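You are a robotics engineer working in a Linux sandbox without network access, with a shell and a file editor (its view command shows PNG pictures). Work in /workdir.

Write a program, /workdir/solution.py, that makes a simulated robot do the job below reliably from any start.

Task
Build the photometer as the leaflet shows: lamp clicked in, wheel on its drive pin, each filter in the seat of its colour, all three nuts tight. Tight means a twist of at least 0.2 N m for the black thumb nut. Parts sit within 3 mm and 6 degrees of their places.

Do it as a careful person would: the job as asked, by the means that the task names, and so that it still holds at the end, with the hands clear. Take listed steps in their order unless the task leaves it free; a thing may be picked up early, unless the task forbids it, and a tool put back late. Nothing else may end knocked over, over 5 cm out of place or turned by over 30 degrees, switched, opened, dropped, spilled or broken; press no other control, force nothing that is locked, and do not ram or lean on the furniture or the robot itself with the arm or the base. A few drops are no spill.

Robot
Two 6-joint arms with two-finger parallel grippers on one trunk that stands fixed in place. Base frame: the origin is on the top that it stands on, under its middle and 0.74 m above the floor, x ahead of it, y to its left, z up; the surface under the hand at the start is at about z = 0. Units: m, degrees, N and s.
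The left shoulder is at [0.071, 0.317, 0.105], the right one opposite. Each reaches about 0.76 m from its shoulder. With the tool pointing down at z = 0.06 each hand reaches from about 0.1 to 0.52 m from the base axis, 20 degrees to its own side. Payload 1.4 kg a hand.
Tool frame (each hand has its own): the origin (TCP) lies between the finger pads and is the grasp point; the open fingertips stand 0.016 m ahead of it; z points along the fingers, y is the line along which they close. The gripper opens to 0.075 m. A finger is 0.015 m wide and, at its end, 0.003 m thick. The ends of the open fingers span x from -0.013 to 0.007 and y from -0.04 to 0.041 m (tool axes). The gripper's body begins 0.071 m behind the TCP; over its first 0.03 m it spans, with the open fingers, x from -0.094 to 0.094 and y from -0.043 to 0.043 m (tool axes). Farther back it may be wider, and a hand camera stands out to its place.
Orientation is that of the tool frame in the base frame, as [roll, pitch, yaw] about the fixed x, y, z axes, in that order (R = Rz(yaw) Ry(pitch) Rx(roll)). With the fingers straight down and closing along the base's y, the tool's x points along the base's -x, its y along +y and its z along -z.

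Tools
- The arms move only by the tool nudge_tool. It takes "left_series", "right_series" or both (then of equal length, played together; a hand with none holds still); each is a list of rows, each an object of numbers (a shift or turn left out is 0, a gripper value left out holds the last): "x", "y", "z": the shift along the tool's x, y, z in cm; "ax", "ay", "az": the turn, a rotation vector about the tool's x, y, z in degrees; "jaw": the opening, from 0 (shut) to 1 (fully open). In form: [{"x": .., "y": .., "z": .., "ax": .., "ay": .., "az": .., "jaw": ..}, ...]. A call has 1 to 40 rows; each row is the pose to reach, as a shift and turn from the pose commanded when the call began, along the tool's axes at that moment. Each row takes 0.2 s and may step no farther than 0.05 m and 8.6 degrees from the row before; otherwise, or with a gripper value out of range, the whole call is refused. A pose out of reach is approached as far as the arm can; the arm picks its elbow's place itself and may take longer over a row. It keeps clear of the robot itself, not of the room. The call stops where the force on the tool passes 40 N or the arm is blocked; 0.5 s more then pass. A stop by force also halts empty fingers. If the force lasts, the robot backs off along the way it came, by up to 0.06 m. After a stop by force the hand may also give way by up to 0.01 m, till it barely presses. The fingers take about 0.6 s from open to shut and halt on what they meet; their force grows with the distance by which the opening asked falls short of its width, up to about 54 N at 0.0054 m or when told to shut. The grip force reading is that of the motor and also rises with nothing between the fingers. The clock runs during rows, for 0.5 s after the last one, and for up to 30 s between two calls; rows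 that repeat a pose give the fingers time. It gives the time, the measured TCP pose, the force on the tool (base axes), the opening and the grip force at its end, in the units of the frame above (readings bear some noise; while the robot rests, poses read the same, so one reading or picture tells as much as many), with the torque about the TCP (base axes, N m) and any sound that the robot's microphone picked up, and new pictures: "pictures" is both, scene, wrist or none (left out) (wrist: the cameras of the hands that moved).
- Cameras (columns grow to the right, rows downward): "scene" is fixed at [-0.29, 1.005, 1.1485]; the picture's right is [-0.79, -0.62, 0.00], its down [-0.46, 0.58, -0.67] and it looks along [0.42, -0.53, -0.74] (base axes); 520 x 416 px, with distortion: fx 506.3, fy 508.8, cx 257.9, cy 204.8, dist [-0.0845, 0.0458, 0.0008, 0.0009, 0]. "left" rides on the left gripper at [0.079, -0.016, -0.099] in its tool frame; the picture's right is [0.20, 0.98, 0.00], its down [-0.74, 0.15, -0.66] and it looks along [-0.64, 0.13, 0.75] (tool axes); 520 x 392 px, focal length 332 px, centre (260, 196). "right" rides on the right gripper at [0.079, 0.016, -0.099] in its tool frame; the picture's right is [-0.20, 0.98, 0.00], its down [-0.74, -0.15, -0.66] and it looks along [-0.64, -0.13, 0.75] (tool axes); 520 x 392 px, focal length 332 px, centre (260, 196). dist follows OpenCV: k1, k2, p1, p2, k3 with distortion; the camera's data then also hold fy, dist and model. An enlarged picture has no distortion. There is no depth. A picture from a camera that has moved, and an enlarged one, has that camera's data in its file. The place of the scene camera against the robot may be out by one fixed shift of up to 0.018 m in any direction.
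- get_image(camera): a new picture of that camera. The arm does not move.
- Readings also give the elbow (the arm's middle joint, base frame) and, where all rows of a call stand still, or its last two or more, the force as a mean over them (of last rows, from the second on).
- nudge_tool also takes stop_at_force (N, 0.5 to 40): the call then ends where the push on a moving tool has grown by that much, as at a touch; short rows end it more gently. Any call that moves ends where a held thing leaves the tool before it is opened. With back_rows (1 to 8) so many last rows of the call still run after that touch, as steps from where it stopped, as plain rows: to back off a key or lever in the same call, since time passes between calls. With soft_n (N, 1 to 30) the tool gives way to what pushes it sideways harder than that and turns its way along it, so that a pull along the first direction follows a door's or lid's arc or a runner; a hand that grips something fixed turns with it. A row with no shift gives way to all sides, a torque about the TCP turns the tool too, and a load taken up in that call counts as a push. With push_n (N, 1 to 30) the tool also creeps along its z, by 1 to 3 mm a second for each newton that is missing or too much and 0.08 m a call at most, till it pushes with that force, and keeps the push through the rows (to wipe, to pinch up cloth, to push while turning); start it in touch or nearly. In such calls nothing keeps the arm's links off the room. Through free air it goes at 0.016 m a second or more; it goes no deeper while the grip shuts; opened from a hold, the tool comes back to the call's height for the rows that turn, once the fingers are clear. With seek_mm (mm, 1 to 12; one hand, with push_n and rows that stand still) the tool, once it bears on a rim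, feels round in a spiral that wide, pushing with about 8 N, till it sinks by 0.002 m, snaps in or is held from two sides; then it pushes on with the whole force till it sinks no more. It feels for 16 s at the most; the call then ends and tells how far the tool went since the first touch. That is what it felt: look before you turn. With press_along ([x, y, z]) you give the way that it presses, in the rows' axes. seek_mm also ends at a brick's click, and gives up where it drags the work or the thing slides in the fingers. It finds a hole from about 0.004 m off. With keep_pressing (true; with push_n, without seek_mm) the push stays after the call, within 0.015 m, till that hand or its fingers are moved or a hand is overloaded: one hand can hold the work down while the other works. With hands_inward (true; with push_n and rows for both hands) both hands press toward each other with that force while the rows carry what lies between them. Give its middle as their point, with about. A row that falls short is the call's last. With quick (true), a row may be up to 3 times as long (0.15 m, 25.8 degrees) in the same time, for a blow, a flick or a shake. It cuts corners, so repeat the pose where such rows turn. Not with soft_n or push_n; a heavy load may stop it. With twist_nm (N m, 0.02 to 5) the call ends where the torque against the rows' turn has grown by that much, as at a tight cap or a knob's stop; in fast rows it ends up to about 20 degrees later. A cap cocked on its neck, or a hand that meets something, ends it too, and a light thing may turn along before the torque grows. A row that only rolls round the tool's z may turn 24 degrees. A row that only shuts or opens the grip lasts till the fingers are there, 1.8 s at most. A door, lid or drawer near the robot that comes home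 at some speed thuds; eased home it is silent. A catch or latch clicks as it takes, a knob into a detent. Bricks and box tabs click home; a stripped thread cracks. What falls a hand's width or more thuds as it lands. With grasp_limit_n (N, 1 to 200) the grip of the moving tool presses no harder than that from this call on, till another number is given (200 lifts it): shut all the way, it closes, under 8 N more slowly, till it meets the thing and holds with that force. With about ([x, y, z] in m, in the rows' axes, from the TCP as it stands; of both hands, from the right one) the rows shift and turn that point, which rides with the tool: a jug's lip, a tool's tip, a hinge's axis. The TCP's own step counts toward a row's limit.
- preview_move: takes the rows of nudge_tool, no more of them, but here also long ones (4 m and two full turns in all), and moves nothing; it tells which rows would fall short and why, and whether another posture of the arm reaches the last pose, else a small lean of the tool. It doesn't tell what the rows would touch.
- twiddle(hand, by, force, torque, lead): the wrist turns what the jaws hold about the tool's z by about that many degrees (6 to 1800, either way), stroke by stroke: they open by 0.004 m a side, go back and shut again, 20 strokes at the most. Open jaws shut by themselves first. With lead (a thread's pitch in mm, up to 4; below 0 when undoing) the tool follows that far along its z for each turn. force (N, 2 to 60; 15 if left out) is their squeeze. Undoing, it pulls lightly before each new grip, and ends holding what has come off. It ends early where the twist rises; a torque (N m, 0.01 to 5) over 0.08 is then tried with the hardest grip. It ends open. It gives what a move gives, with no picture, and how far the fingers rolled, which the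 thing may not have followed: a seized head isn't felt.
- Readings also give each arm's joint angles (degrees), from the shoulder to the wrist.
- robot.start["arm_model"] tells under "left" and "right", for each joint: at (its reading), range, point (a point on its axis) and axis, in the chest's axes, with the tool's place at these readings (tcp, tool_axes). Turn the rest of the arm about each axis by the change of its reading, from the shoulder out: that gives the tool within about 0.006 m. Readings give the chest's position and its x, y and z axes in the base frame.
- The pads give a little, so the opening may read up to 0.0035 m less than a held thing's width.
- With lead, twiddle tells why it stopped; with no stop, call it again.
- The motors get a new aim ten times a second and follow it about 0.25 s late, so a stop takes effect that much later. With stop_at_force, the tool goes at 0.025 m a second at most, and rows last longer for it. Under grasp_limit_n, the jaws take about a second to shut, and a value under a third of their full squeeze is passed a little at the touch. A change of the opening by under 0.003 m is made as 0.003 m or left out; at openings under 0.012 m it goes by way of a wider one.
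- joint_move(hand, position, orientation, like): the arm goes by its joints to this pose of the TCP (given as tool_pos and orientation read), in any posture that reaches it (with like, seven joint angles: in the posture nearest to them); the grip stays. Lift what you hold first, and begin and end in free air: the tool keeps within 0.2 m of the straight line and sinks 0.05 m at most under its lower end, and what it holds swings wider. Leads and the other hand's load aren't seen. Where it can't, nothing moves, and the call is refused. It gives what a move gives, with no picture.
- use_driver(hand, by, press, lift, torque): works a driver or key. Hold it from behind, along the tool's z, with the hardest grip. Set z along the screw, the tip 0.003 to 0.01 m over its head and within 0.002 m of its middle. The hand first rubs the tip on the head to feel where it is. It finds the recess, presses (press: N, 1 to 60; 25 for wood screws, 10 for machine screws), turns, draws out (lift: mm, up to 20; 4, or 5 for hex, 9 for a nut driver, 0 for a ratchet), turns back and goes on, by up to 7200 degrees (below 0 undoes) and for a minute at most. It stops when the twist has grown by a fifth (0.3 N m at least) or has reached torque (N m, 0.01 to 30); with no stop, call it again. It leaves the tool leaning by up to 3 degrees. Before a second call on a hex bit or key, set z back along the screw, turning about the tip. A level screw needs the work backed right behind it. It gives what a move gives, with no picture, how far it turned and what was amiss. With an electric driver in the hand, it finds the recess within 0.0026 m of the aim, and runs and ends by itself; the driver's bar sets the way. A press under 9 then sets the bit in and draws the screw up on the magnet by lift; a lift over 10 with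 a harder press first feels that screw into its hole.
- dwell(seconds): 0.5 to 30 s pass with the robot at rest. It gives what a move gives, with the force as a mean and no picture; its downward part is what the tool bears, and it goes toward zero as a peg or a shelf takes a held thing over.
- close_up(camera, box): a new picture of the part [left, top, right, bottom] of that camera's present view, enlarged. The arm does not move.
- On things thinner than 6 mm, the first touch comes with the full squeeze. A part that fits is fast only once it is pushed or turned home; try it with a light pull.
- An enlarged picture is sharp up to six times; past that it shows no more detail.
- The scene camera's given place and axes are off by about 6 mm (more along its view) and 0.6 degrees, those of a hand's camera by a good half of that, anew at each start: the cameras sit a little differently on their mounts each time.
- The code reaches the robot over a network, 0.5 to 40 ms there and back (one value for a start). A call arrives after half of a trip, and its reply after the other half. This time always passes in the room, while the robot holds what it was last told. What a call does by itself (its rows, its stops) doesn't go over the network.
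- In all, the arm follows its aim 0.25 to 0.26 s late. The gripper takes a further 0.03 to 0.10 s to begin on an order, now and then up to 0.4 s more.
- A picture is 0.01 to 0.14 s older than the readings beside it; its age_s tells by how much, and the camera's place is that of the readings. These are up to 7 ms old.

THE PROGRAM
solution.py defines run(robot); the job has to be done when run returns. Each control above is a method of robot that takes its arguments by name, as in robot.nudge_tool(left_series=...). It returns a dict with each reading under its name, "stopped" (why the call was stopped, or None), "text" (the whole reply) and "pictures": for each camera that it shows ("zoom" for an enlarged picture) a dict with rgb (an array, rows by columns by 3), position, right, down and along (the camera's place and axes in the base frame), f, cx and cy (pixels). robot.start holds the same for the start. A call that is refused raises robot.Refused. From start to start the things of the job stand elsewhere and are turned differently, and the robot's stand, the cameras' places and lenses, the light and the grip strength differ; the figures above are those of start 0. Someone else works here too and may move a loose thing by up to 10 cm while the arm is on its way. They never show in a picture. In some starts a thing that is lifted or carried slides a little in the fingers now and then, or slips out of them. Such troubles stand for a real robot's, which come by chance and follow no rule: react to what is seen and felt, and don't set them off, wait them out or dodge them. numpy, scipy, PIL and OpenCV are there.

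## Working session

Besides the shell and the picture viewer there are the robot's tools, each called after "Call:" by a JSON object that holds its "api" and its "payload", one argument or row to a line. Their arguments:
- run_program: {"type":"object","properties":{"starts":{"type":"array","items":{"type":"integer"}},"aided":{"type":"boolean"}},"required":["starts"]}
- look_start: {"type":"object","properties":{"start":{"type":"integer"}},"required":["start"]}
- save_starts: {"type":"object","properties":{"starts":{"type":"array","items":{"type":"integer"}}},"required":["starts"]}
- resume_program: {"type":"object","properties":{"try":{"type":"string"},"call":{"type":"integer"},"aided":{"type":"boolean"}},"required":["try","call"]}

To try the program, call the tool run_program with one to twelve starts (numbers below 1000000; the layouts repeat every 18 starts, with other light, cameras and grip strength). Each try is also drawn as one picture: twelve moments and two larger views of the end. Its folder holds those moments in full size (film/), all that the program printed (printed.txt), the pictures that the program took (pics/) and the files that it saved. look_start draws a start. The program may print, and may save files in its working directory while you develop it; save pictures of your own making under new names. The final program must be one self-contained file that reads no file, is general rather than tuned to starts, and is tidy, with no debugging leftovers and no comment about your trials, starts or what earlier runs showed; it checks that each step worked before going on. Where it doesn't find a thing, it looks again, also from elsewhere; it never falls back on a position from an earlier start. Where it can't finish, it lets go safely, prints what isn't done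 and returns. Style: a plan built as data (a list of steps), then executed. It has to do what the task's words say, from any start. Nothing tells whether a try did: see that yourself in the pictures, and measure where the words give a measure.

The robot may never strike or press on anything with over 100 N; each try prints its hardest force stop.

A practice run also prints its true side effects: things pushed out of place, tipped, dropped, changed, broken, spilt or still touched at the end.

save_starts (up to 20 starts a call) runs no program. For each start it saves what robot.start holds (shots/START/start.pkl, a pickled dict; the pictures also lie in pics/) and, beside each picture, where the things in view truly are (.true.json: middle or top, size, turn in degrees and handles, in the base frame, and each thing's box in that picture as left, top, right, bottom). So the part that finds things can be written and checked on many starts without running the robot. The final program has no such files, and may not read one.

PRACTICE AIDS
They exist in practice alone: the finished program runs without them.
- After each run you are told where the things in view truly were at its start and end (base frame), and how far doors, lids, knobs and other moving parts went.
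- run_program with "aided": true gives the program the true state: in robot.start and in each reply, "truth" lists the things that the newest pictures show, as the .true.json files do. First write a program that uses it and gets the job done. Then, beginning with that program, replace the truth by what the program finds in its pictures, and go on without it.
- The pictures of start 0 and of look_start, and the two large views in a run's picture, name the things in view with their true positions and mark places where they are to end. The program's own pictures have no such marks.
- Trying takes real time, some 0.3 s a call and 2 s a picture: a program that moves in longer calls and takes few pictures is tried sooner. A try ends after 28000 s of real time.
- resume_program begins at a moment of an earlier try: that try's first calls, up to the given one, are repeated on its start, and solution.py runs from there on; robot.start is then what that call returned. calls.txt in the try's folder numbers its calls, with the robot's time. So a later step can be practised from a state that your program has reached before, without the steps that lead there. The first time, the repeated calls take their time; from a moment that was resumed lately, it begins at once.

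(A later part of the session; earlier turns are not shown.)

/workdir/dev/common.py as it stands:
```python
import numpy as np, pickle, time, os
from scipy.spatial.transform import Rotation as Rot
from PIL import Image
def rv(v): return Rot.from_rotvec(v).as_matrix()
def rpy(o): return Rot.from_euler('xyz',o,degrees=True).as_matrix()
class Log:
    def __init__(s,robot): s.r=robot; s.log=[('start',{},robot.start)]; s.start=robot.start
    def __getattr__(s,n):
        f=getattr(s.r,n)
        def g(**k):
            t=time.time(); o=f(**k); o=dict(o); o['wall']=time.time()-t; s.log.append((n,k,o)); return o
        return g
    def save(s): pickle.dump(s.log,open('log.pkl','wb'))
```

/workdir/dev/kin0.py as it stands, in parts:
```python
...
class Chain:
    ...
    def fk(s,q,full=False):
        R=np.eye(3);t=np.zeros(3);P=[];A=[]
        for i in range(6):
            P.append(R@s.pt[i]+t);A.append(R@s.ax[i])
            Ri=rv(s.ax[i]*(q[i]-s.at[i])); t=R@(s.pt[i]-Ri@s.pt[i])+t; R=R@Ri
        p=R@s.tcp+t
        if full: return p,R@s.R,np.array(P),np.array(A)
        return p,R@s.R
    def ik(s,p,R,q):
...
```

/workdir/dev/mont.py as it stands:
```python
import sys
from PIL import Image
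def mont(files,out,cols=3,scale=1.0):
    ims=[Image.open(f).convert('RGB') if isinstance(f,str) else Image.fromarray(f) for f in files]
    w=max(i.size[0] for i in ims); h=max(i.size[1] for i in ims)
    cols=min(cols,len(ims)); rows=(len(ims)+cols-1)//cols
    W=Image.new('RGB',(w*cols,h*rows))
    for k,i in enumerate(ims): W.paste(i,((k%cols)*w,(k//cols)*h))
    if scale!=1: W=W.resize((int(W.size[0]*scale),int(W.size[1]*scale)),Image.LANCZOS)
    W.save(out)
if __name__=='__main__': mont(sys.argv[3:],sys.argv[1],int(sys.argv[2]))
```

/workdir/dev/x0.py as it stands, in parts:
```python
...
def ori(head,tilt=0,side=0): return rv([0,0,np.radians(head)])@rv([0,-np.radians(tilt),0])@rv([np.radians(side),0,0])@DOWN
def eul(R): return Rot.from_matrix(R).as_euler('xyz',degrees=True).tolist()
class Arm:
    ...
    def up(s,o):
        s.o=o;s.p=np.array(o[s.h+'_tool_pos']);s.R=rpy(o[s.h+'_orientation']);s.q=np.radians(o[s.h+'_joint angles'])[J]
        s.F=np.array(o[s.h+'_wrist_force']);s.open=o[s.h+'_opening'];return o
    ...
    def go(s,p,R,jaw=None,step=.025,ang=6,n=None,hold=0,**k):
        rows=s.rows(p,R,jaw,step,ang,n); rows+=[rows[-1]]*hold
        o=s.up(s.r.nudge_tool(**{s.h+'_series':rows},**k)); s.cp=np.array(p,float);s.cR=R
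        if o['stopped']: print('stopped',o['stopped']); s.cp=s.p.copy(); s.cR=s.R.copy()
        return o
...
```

```bash
cd /workdir/runs/007_start7; cat printed.txt; python3 /workdir/dev/mont.py /workdir/v/a.png 4 s?.png
```

```text
at dq [-25.11 -16.6   27.75  -8.73  -0.01  55.47] p [325.6 -27.8  76.1] F [3.11, 1.61, 3.52] [0.03, -0.03, -0.05]
same dq [-25.11 -16.6   27.75  -8.73  -0.01  55.47] p [325.6 -27.8  76.1] F [2.9, 1.82, 4.42] [0.04, -0.13, -0.01]
same dq [-25.1  -16.59  27.72  -8.72  -0.01  55.48] p [325.6 -27.7  76.1] F [2.8, 1.9, 3.65] [-0.04, -0.11, -0.02]
same dq [-25.1  -16.59  27.72  -8.72  -0.01  55.48] p [325.6 -27.7  76.1] F [2.04, 1.56, 3.54] [-0.01, -0.1, -0.03]
same dq [-25.1  -16.59  27.75  -8.74  -0.01  55.48] p [325.6 -27.7  76. ] F [1.75, 1.17, 3.32] [-0.01, -0.02, 0.0]
down dq [-25.12 -16.66  27.64  -8.98   0.32  55.47] p [327.5 -27.6  76.5] F [3.7 1.5 3.5] [0.06, -0.07, -0.02]
down dq [-25.23 -16.62  27.2   -8.85   0.4   55.47] p [329.2 -27.4  78. ] F [1.3 0.1 3.6] [0.01, -0.05, -0.05]
down dq [-25.16 -16.72  27.61  -9.07   0.45  55.44] p [328.3 -27.7  76.9] F [3.5 2.4 4.1] [-0.03, -0.06, -0.02]
down dq [-25.28 -16.6   27.31  -9.03   0.49  55.42] p [329.8 -27.7  77.3] F [0.9 0.2 3.6] [0.03, -0.1, -0.01]
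down dq [-25.37 -16.58  26.87  -8.92   0.43  55.23] p [331.2 -27.2  79. ] F [-0.6 -1.7  6. ] [0.01, 0.02, -0.03]
down dq [-25.43 -16.65  27.39  -9.15   0.44  55.37] p [330.5 -28.2  77.3] F [1.8 0.7 4.9] [0.05, -0.01, -0.03]
dither dq [-25.3  -16.7   27.71  -9.51   0.39  55.3 ] p [329.9 -27.5  76.2] F [-4.6 -6.5 -0.9] [0.15, -0.06, -0.01]
dither dq [-25.27 -16.55  27.69  -9.38   0.54  55.44] p [329.6 -27.9  75.3] F [-2.4 -2.5 -1.8] [0.08, -0.04, 0.01]
dither dq [-25.34 -16.52  27.33  -9.23   0.44  55.46] p [330.5 -27.4  76.6] F [-0.8 -0.6  2.2] [0.03, -0.07, -0.03]
dither dq [-25.37 -16.65  27.47  -9.4    0.34  55.43] p [330.6 -27.2  76.9] F [-6.4 -5.6 -1.9] [0.07, -0.11, -0.01]
dither dq [-25.36 -16.58  27.4   -9.27   0.3   55.54] p [330.3 -27.2  76.8] F [-3.4 -2.4  0.6] [0.08, -0.09, -0.08]
dither dq [-25.32 -16.57  27.37  -9.25   0.3   55.48] p [330.1 -27.   76.9] F [3.8 0.7 3.6] [0.02, 0.0, 0.03]
z0.055 dq [-25.48 -15.8   25.61  -7.48   0.17  55.31] p [327.2 -30.4  59.2] F [-1.21, -1.66, 4.85] [0.08, -0.17, -0.05]
z0.05 dq [-25.44 -15.65  25.38  -7.46  -0.55  55.23] p [325.6 -28.7  54.6] F [-2.07, -1.53, 4.03] [0.04, -0.15, -0.01]
z0.045 dq [-25.38 -15.47  24.87  -7.08  -0.64  55.28] p [325.1 -28.3  50.7] F [-3.86, -3.4, 4.59] [0.15, -0.35, -0.12]
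z0.04 dq [-25.43 -15.36  24.25  -6.27  -1.16  55.21] p [323.4 -28.2  48.3] F [-1.43, -1.58, 11.49] [-0.12, -0.18, 0.0]
z0.035 dq [-25.4  -15.56  23.59  -5.5   -1.21  55.24] p [322.8 -28.2  47.6] F [0.99, -0.14, 19.03] [-0.15, -0.32, 0.01]
z0.03 dq [-25.47 -15.68  23.03  -4.8   -1.65  55.16] p [321.8 -28.   46.3] F [-0.68, -1.7, 26.07] [-0.24, -0.45, -0.02]
z0.02 dq [-25.6  -15.71  22.22  -3.53  -2.21  55.19] p [319.8 -28.7  41. ] F [2.23, -2.98, 34.36] [-0.17, -0.35, -0.05]
stopped stopped in row 2 (right hand): the force on the tool passed its limit at 49 N (the readings are from after the stop); the commanded pose is now the measured one
z0.01 dq [0. 0. 0. 0. 0. 0.] p [319.8 -30.4  47.9] F [-0.4 -4.4 14.3] [-0.08, -0.19, -0.01]
stopped stopped in row 6 (right hand): the force on the tool passed its limit at 44 N (the readings are from after the stop); the commanded pose is now the measured one
z0 dq [0. 0. 0. 0. 0. 0.] p [317.6 -36.   48.8] F [-1.1 -4.6 13.8] [0.39, -0.57, -0.03]
stopped stopped in row 6 (right hand): the force on the tool passed its limit at 46 N (the readings are from after the stop); the commanded pose is now the measured one
z-0.01 dq [0. 0. 0. 0. 0. 0.] p [328.8 -54.2  52.1] F [ 1.9 -0.3 10.4] [0.48, -0.27, 0.0]
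stopped stopped in row 10 (right hand): the force on the tool passed its limit at 41 N (the readings are from after the stop); the commanded pose is now the measured one
z0.01 dq [0. 0. 0. 0. 0. 0.] p [320.3 -31.   57.2] F [ 1.1  3.7 10.1] [0.33, -0.13, 0.03]
stopped stopped in row 16 (right hand): the force on the tool passed its limit at 42 N (the readings are from after the stop); the commanded pose is now the measured one
z0.03 dq [0. 0. 0. 0. 0. 0.] p [303.    9.5  65.3] F [ 6.2 -1.3  3. ] [0.15, 0.28, -0.21]
z0.05 dq [-0.98 -0.4  -0.38  2.7  11.69 -0.49] p [268.2  58.6  59.1] F [15.58, -14.62, 8.78] [0.63, 0.4, -0.62]
z0.06 dq [-0.35  0.06  0.34 -0.16  5.5  -0.33] p [251.7  76.3  58.6] F [7.06, -12.88, -4.6] [0.08, 0.1, -0.26]
pre dq [-0.3   0.1  -0.83  1.18  5.38 -0.28] p [250.6  75.8  54.6] F [13.3  0.1  8.8] [0.42, 0.53, -0.38]
{'stopped': None, 'time_s': 83.9, 'right_tool_pos': [0.2507, 0.0762, 0.0523], 'right_orientation': [-174.7, 0.5, -120.1], 'right_wrist_force': [10.6, -6.8, 13.9], 'right_mean force': [12.51, -1.9, 14.45], 'right_ft_torque': [0.69, 0.36, -0.37], 'right_opening': 0.0, 'right_grasp_force': 0.0, 'right_joint angles': [64.7, 47.0, 0.0, 55.1, 77.9, 95.4, 4.8], 'right_elbow': [0.151, -0.1069, 0.2851], "right joints allow a turn about the tool's z of": [110.0, -130.0], 'chest position': [-0.0001, 0.0, 0.1048], 'chest axes': [[1.0, 0.0, 0.0001], [0.0, 1.0, 0.0001], [-0.0001, -0.0001, 1.0]], 'stops so far': '5, the hardest at 49 N', 'wall': 3.536893129348755}
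[0.25 0.08 0.05] [11.2 -4.9 13.9]
[0.25 0.08 0.06] [  5.5 -10.5  -6.9]
```

View /workdir/v/a.png

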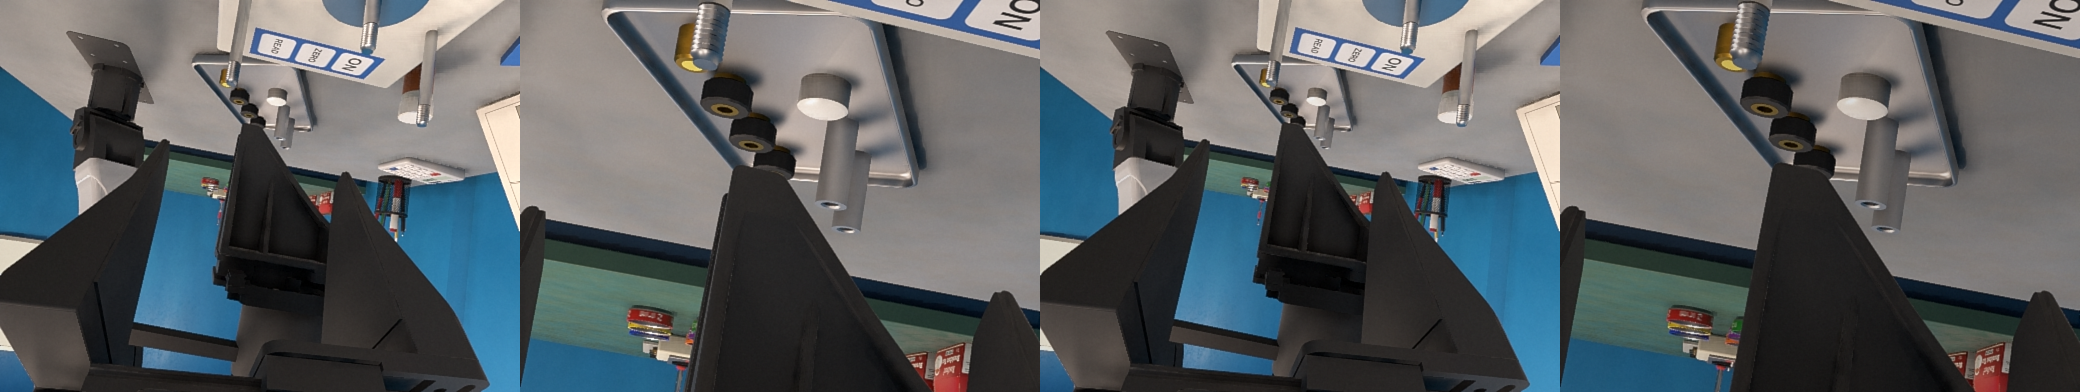

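```bash
cd /workdir; python3 -c "
import sys; sys.path.insert(0,'dev')
from x0 import *
np.set_printoptions(precision=1,suppress=True,linewidth=170)
L=pickle.load(open('runs/007_start7/log.pkl','rb'))
for i,(n,a,o) in enumerate(L[:14]):
    print(i,n,o.get('time_s'),o['stopped'],o.get('right_tool_pos'),o.get('right_orientation'),[ (k,o[k]) for k in o if not any(w in k for w in ['left_','right_','chest','text','pictures','wall','time_s','stopped','arm_model','allow'])])
print(L[8][2]['text'][-900:])
pic=L[7][2]['pictures']['zoom']; wide=L[6][2]['pictures']['left']; o=L[5][2]
R=rpy(o['right_orientation']);p=np.array(o['right_tool_pos'])
def bp(pic,u,v,y):
    d=R.T@(pic['along']+pic['right']*(u-pic['cx'])/pic['f']+pic['down']*(v-pic['cy'])/pic['f']); c=R.T@(pic['position']-p)
    return (c+d*(y-c[1])/d[1])*1000
for uv in [(213,168),(245,166),(252,174),(330,285),(410,385),(209,205),(190,390)]: print(uv,bp(pic,*uv,.013))
for uv in [(217,262),(328,228)]: print(uv,bp(wide,*uv,.013))
import cv2
im=cv2.resize(pic['rgb'][130:392,150:450],None,fx=2.5,fy=2.5); Image.fromarray((255*(im/255)**.55).astype('uint8')).save('v/a.png')
"
```

```text
0 start 0.0 None [0.3998, -0.2967, 0.1305] [179.6, 0.5, 179.6] []
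1 nudge_tool 1.5 None [0.3034, -0.2504, 0.149] [179.5, 0.3, -179.3] []
2 nudge_tool 4.7 None [0.2387, -0.0306, 0.1418] [179.6, -0.1, -179.6] []
3 nudge_tool 6.6 None [0.2387, -0.0307, 0.1419] [179.7, -0.1, -179.6] []
4 nudge_tool 9.3 None [0.2388, -0.0307, 0.1419] [179.7, -0.1, -179.6] []
5 nudge_tool 11.6 None [0.2388, -0.0307, 0.1419] [179.7, -0.1, -179.6] []
6 get_image None None None None [('taken', '')]
7 close_up None None None None [('2.60 times; it has an f, cx and cy of its own', '')]
8 nudge_tool 12.8 None [0.2388, -0.0309, 0.1413] [179.7, -0.1, -176.8] [('right hand out of reach, approached as far as the arm can', 'row 2 (row 2: the arm would meet the other arm; short by 0.0 m and 8.0 degrees)')]
9 get_image None None None None [('taken', '')]
10 close_up None None None None [('2.60 times; it has an f, cx and cy of its own', '')]
11 nudge_tool 15.0 None [0.2389, -0.0309, 0.1414] [179.6, -0.1, -176.7] []
12 nudge_tool 19.0 None [0.239, -0.0308, 0.1414] [179.6, -0.1, -176.7] []
13 nudge_tool 20.6 None [0.3342, -0.0209, 0.1398] [179.4, 0.2, 159.7] [('right hand out of reach, approached as far as the arm can', 'row 5 (row 5: joint 4 at its end (1 is at the shoulder); short by 0.02 m and 5.0 degrees)')]
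eft_tool_pos: [0.2386, 0.0523, 0.1734]
left_orientation: [-179.5, 44.9, 89.8]
left_wrist_force: [-2.2, 2.4, -2.1]
left_ft_torque: [-0.01, 0.06, -0.08]
left_opening: 0.075
left_grasp_force: 0.0
left_joint angles: [41.9, -15.3, 0.0, 113.5, 48.6, 57.8, -38.7]
left_elbow: [0.0231, 0.333, 0.3602]
right_tool_pos: [0.2388, -0.0309, 0.1413]
right_orientation: [179.7, -0.1, -176.8]
right_wrist_force: [-1.9, -3.5, -2.7]
right_ft_torque: [0.03, -0.04, -0.04]
right_opening: 0.0229
right_grasp_force: 0.1
right_joint angles: [50.5, 17.5, 0.0, 80.7, 81.7, 89.7, 47.3]
right_elbow: [0.1229, -0.2231, 0.3571]
right hand out of reach, approached as far as the arm can: row 2 (row 2: the arm would meet the other arm; short by 0.0 m and 8.0 degrees)
right joints allow a turn about the tool's z of: [70.0, 0.0]
chest position: [-0.0001, 0.0, 0.1048]
chest axes: [[1.0, 0.0, 0.0], [0.0, 1.0, 0.0], [0.0, 0.0, 1.0]]
(213, 168) [ 9.6 13.  10.7]
(245, 166) [ 2.3 13.  12.6]
(252, 174) [ 0.4 13.  11. ]
(330, 285) [-21.7  13.  -11.7]
(410, 385) [-44.1  13.  -32. ]
(209, 205) [ 9.2 13.   2. ]
(190, 390) [  6.9  13.  -41. ]
(217, 262) [ 11.5  13.  -72.7]
(328, 228) [-52.2  13.  -43.3]
```

View /workdir/v/a.png

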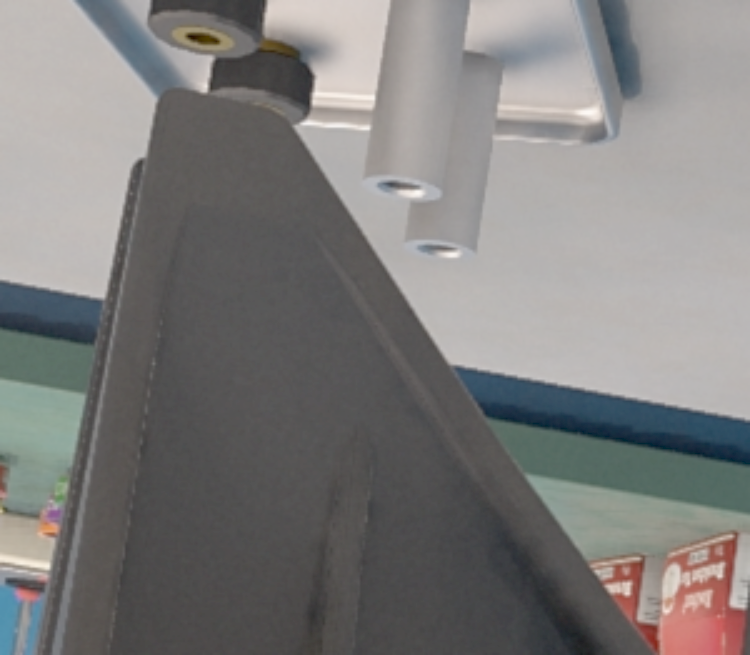

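```bash
cd /workdir
cat > solution.py <<'E'
import sys; sys.path.insert(0,'/workdir/dev')
from x0 import *
np.set_printoptions(precision=2,suppress=True,linewidth=170)
def run(robot):
    r=Log(robot)
    try:
        a=Arm(r,'right')
        R=ori(45,10); P=np.array([.33,-.05,.14])
        a.up(r.joint_move(hand='right',position=P.tolist(),orientation=eul(R))); a.cp=P.copy(); a.cR=R
        def dq(): return np.degrees(a.c.ik(a.p,a.R,a.q)[0]-a.c.ik(a.cp,a.cR,a.q)[0])
        def series(tag,f,n=8):
            E=[];Q=[];t=a.o['time_s']
            for k in range(n): f(k); E.append((a.p-a.cp)*1000); Q.append(dq())
            E=np.array(E);Q=np.array(Q)
            print(tag,'mean',E.mean(0),'sd',E.std(0),'dq mean',Q.mean(0),'sd',Q.std(0),'dt',round((a.o['time_s']-t)/n,2)); print('    J3',Q[:,2])
        series('tiny.02',lambda k:a.go(P+[0,0,2e-5*(k%2)],R))
        series('tiny.2',lambda k:a.go(P+[0,0,2e-4*(k%2)],R))
        series('lat1',lambda k:a.go(P+np.array([-.7e-3,.7e-3,0])*(k%2),R))
        series('lat1hold',lambda k:a.go(P+np.array([-.7e-3,.7e-3,0])*(k%2),R,hold=3))
        def ud(**kw):
            def f(k): a.go(P+[0,0,.015],R); a.go(P,R,**kw)
            return f
        series('down1',ud())
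        series('down5',ud(n=5))
        series('down5hold',ud(n=5,hold=3))
        series('down15',ud(n=15))
        series('downstop',ud(n=3,stop_at_force=30))
        series('downsoft',ud(n=5,soft_n=30))
        q0=a.c.ik(P,R,a.q)[0]
        def dither(k):
            rows=[]
            for amp in [1,-.8,.62,-.48,.36,-.25,.15,-.08,0]: rows+=a.rows(*a.c.fk(q0+amp*np.radians([.4,.8,-1,1.6,.5,1.2])),n=1)
            a.up(r.nudge_tool(right_series=rows))
        series('dither',dither)
    finally: r.save()
E
```

```text
(no output)
```

Call:
{"api": "run_program", "payload": {
  "starts": [7]
}}

```text
start 7: the program ran to its end; ended at 166 s after 137 calls; force stops 0; side effects: none; picture: runs/008_start7/film.png
truly, at the start (base frame, m): white lamp diffuser middle [0.281, -0.233, 0.011], turned -67.0 degrees; filter wheel middle [0.419, 0.363, 0.01], turned -79.0 degrees; red colour filter middle [0.224, 0.236, 0.012], turned -100.0 degrees; orange colour filter middle [0.181, 0.294, 0.012], turned -100.0 degrees; yellow colour filter middle [0.241, 0.334, 0.012], turned -100.0 degrees; green colour filter middle [0.164, 0.195, 0.012], turned -100.0 degrees; teal colour filter middle [0.19, 0.343, 0.012], turned -100.0 degrees; blue colour filter middle [0.216, 0.186, 0.012], turned -100.0 degrees; purple colour filter middle [0.173, 0.244, 0.012], turned -100.0 degrees; white colour filter middle [0.232, 0.285, 0.012], turned -100.0 degrees; spacer tube middle [0.3, -0.279, 0.028], turned -67.0 degrees; spacer tube middle [0.32, -0.325, 0.028], turned -67.0 degrees; blue vial bridge middle [0.439, 0.014, 0.012], turned 23.0 degrees; brown standard vial middle [0.404, -0.113, 0.027], turned -6.0 degrees; black sensor hood middle [0.162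, 0.438, 0.031], turned 1.0 degrees; brass lamp plug middle [0.213, -0.207, 0.012], turned -67.0 degrees
truly, at the end (base frame, m): white lamp diffuser middle [0.281, -0.233, 0.011], turned -67.0 degrees; filter wheel middle [0.419, 0.363, 0.01], turned -79.0 degrees; red colour filter middle [0.224, 0.236, 0.012], turned -100.0 degrees; orange colour filter middle [0.181, 0.294, 0.012], turned -100.0 degrees; yellow colour filter middle [0.241, 0.334, 0.012], turned -100.0 degrees; green colour filter middle [0.164, 0.195, 0.012], turned -100.0 degrees; teal colour filter middle [0.19, 0.343, 0.012], turned -100.0 degrees; blue colour filter middle [0.216, 0.186, 0.012], turned -100.0 degrees; purple colour filter middle [0.173, 0.244, 0.012], turned -100.0 degrees; white colour filter middle [0.232, 0.285, 0.012], turned -100.0 degrees; blue vial bridge middle [0.439, 0.014, 0.012], turned 23.0 degrees; brown standard vial middle [0.404, -0.113, 0.027], turned -6.0 degrees; black sensor hood middle [0.162, 0.438, 0.031], turned 1.0 degrees; brass lamp plug middle [0.213, -0.207, 0.012], turned -67.0 degrees; photometer base middle [0.285, 0.0, 0.05], turned -90.0 degrees; steel parts tray middle [0.203, 0.265, 0.006], turned -100.0 degrees
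tiny.02 mean [-2.79  0.39 -1.22] sd [0.03 0.06 0.03] dq mean [ 0.1   0.27 -0.09  0.53 -0.39  0.49] sd [0.   0.01 0.01 0.   0.   0.  ] dt 0.71
    J3 [-0.12 -0.09 -0.1  -0.09 -0.1  -0.09 -0.07 -0.07]
tiny.2 mean [-2.58  0.31 -0.96] sd [0.33 0.13 0.35] dq mean [ 0.07  0.17 -0.02  0.43 -0.4   0.46] sd [0.04 0.04 0.11 0.06 0.01 0.04] dt 0.72
    J3 [-0.07  0.13  0.07  0.1   0.04 -0.12 -0.16 -0.12]
lat1 mean [-2.29 -0.11 -0.94] sd [0.25 0.17 0.24] dq mean [ 0.    0.14  0.02  0.41 -0.43  0.27] sd [0.03 0.04 0.1  0.1  0.02 0.09] dt 0.71
    J3 [-0.04 -0.1   0.06 -0.07 -0.03  0.    0.21  0.14]
lat1hold mean [-1.68  0.05 -1.16] sd [0.35 0.25 0.61] dq mean [-0.05  0.08  0.17  0.15 -0.45  0.23] sd [0.05 0.05 0.09 0.04 0.02 0.09] dt 1.31
    J3 [0.32 0.28 0.18 0.17 0.15 0.12 0.07 0.03]
down1 mean [-3.58 -1.36  0.12] sd [0.61 0.41 0.73] dq mean [ 0.02  0.29 -0.42  1.23 -0.4   0.24] sd [0.09 0.12 0.17 0.14 0.04 0.07] dt 1.44
    J3 [-0.58 -0.43 -0.4  -0.16 -0.31 -0.73 -0.47 -0.24]
down5 mean [-2.21 -0.42 -0.7 ] sd [0.52 0.55 0.84] dq mean [ 0.01  0.26 -0.19  0.64 -0.35  0.15] sd [0.07 0.12 0.32 0.14 0.   0.02] dt 2.23
    J3 [-0.23  0.06 -0.33  0.13 -0.04 -0.28 -0.91  0.09]
down5hold mean [-2.14 -0.44 -0.84] sd [0.4  0.39 0.42] dq mean [ 0.    0.2  -0.08  0.53 -0.36  0.11] sd [0.06 0.13 0.17 0.09 0.01 0.03] dt 2.84
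    J3 [-0.23  0.09  0.3  -0.08 -0.15 -0.2  -0.23 -0.11]
down15 mean [-2.11 -0.7  -0.71] sd [0.42 0.35 0.48] dq mean [ 0.    0.21 -0.12  0.61 -0.28  0.09] sd [0.06 0.08 0.13 0.09 0.05 0.02] dt 4.22
    J3 [-0.2  -0.15 -0.05 -0.26 -0.01 -0.36  0.05 -0.03]
downstop mean [-2.54 -1.06 -1.24] sd [0.44 0.39 0.46] dq mean [ 0.02  0.19  0.03  0.6  -0.25  0.09] sd [0.08 0.05 0.15 0.09 0.01 0.02] dt 1.83
    J3 [ 0.15 -0.17  0.03 -0.09  0.21  0.09 -0.16  0.22]
downsoft mean [-1.36 -1.11 -0.94] sd [0.34 0.56 0.52] dq mean [-0.11  0.36 -0.28  0.71 -0.26  0.07] sd [0.06 0.11 0.23 0.14 0.   0.02] dt 2.24
    J3 [-0.38 -0.54 -0.32 -0.55 -0.18 -0.23 -0.28  0.23]
dither mean [-0.86 -1.11 -2.28] sd [0.72 0.38 0.68] dq mean [-0.11 -0.04  0.58 -0.18 -0.18 -0.04] sd [0.07 0.07 0.17 0.09 0.05 0.07] dt 2.31
    J3 [0.69 0.72 0.63 0.36 0.62 0.73 0.69 0.25]
```

```bash
cd /workdir/runs/008_start7; head -8 printed.txt
```

```text
tiny.02 mean [-2.79  0.39 -1.22] sd [0.03 0.06 0.03] dq mean [ 0.1   0.27 -0.09  0.53 -0.39  0.49] sd [0.   0.01 0.01 0.   0.   0.  ] dt 0.71
    J3 [-0.12 -0.09 -0.1  -0.09 -0.1  -0.09 -0.07 -0.07]
tiny.2 mean [-2.58  0.31 -0.96] sd [0.33 0.13 0.35] dq mean [ 0.07  0.17 -0.02  0.43 -0.4   0.46] sd [0.04 0.04 0.11 0.06 0.01 0.04] dt 0.72
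    J3 [-0.07  0.13  0.07  0.1   0.04 -0.12 -0.16 -0.12]
lat1 mean [-2.29 -0.11 -0.94] sd [0.25 0.17 0.24] dq mean [ 0.    0.14  0.02  0.41 -0.43  0.27] sd [0.03 0.04 0.1  0.1  0.02 0.09] dt 0.71
    J3 [-0.04 -0.1   0.06 -0.07 -0.03  0.    0.21  0.14]
lat1hold mean [-1.68  0.05 -1.16] sd [0.35 0.25 0.61] dq mean [-0.05  0.08  0.17  0.15 -0.45  0.23] sd [0.05 0.05 0.09 0.04 0.02 0.09] dt 1.31
    J3 [0.32 0.28 0.18 0.17 0.15 0.12 0.07 0.03]
```

```bash
cd /workdir
python3 -c "
import sys,json; sys.path.insert(0,'dev')
from x0 import *
np.set_printoptions(precision=2,suppress=True,linewidth=170)
for s,uv in [(1,(362,250)),(7,(247,327)),(14,(150,252))]:
    c=pickle.load(open(f'shots/{s}/start.pkl','rb'))['pictures']['scene']
    d=c['along']+c['right']*(uv[0]-c['cx'])/c['f']+c['down']*(uv[1]-c['cy'])/c['f']; print(c['position']+d*(.04-c['position'][2])/d[2])
st=pickle.load(open('shots/1/start.pkl','rb')); c=Chain(st['arm_model']['right'])
E=np.c_[[-.2026,.9793,0],[-.7385,-.1528,-.6567],[-.6431,-.1336,.7541]]
for q in [[0,-10,75,85,90,110],[0,-10,75,85,75,110],[0,-10,75,85,105,110],[0,0,65,85,105,110],[0,0,75,85,105,110],[0,5,70,85,105,110],[0,5,70,85,70,-110],[0,-15,85,85,105,110],[0,-15,95,85,90,0]]:
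    p,R=c.fk(np.radians(q)); cam=p+R@[.079,.016,-.099]; out=[]
    for u,v in [(0,0),(260,0),(520,0),(0,130),(260,130),(520,130),(260,260)]:
        d=R@E@[(u-260)/332,(v-196)/332,1]; out.append((cam-d*cam[2]/d[2])[:2]-[.06,-.3])
    print(q,'tcp',p-[.06,-.3,0],'cam',cam-[.06,-.3,0],*out)
"
```

```text
[0.02 0.   0.04]
[0.   0.01 0.04]
[-0.01  0.01  0.04]
[0, -10, 75, 85, 90, 110] tcp [0.3  0.04 0.32] cam [0.29 0.11 0.43] [0.26 0.18] [0.49 0.04] [ 0.93 -0.25] [0.16 0.1 ] [ 0.39 -0.1 ] [ 0.89 -0.53] [ 0.26 -0.28]
[0, -10, 75, 85, 75, 110] tcp [0.3  0.08 0.34] cam [0.28 0.12 0.46] [0.22 0.31] [0.48 0.18] [ 0.9  -0.03] [0.13 0.2 ] [0.39 0.04] [ 0.83 -0.24] [ 0.29 -0.13]
[0, -10, 75, 85, 105, 110] tcp [ 0.31 -0.    0.32] cam [0.3  0.09 0.41] [0.28 0.07] [ 0.48 -0.11] [ 1.02 -0.56] [0.17 0.01] [ 0.38 -0.25] [ 1.07 -1.12] [ 0.2  -0.48]
[0, 0, 65, 85, 105, 110] tcp [ 0.35 -0.    0.32] cam [0.35 0.09 0.41] [0.32 0.07] [ 0.53 -0.11] [ 1.07 -0.56] [0.22 0.  ] [ 0.42 -0.25] [ 1.13 -1.13] [ 0.24 -0.49]
[0, 0, 75, 85, 105, 110] tcp [ 0.34 -0.    0.26] cam [0.35 0.09 0.35] [0.27 0.07] [ 0.44 -0.07] [ 0.78 -0.35] [0.17 0.01] [ 0.35 -0.2 ] [ 0.81 -0.71] [ 0.19 -0.44]
[0, 5, 70, 85, 105, 110] tcp [ 0.36 -0.    0.26] cam [0.38 0.09 0.35] [0.29 0.07] [ 0.46 -0.07] [ 0.8  -0.34] [0.19 0.01] [ 0.38 -0.2 ] [ 0.83 -0.71] [ 0.22 -0.44]
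[0, 5, 70, 85, 70, -110] tcp [0.36 0.02 0.26] cam [ 0.35 -0.09  0.33] [0.87 0.26] [0.46 0.11] [0.24 0.04] [1.19 0.76] [0.43 0.31] [0.16 0.14] [0.35 0.85]
[0, -15, 85, 85, 105, 110] tcp [ 0.28 -0.    0.28] cam [0.28 0.09 0.37] [0.23 0.07] [ 0.41 -0.08] [ 0.82 -0.43] [0.13 0.01] [ 0.32 -0.22] [ 0.86 -0.86] [ 0.15 -0.45]
[0, -15, 95, 85, 90, 0] tcp [ 0.2  -0.    0.22] cam [0.1  0.02 0.29] [ 0.19 -0.2 ] [0.24 0.  ] [0.29 0.23] [ 0.31 -0.32] [ 0.39 -0.03] [0.47 0.3 ] [ 0.77 -0.1 ]
```

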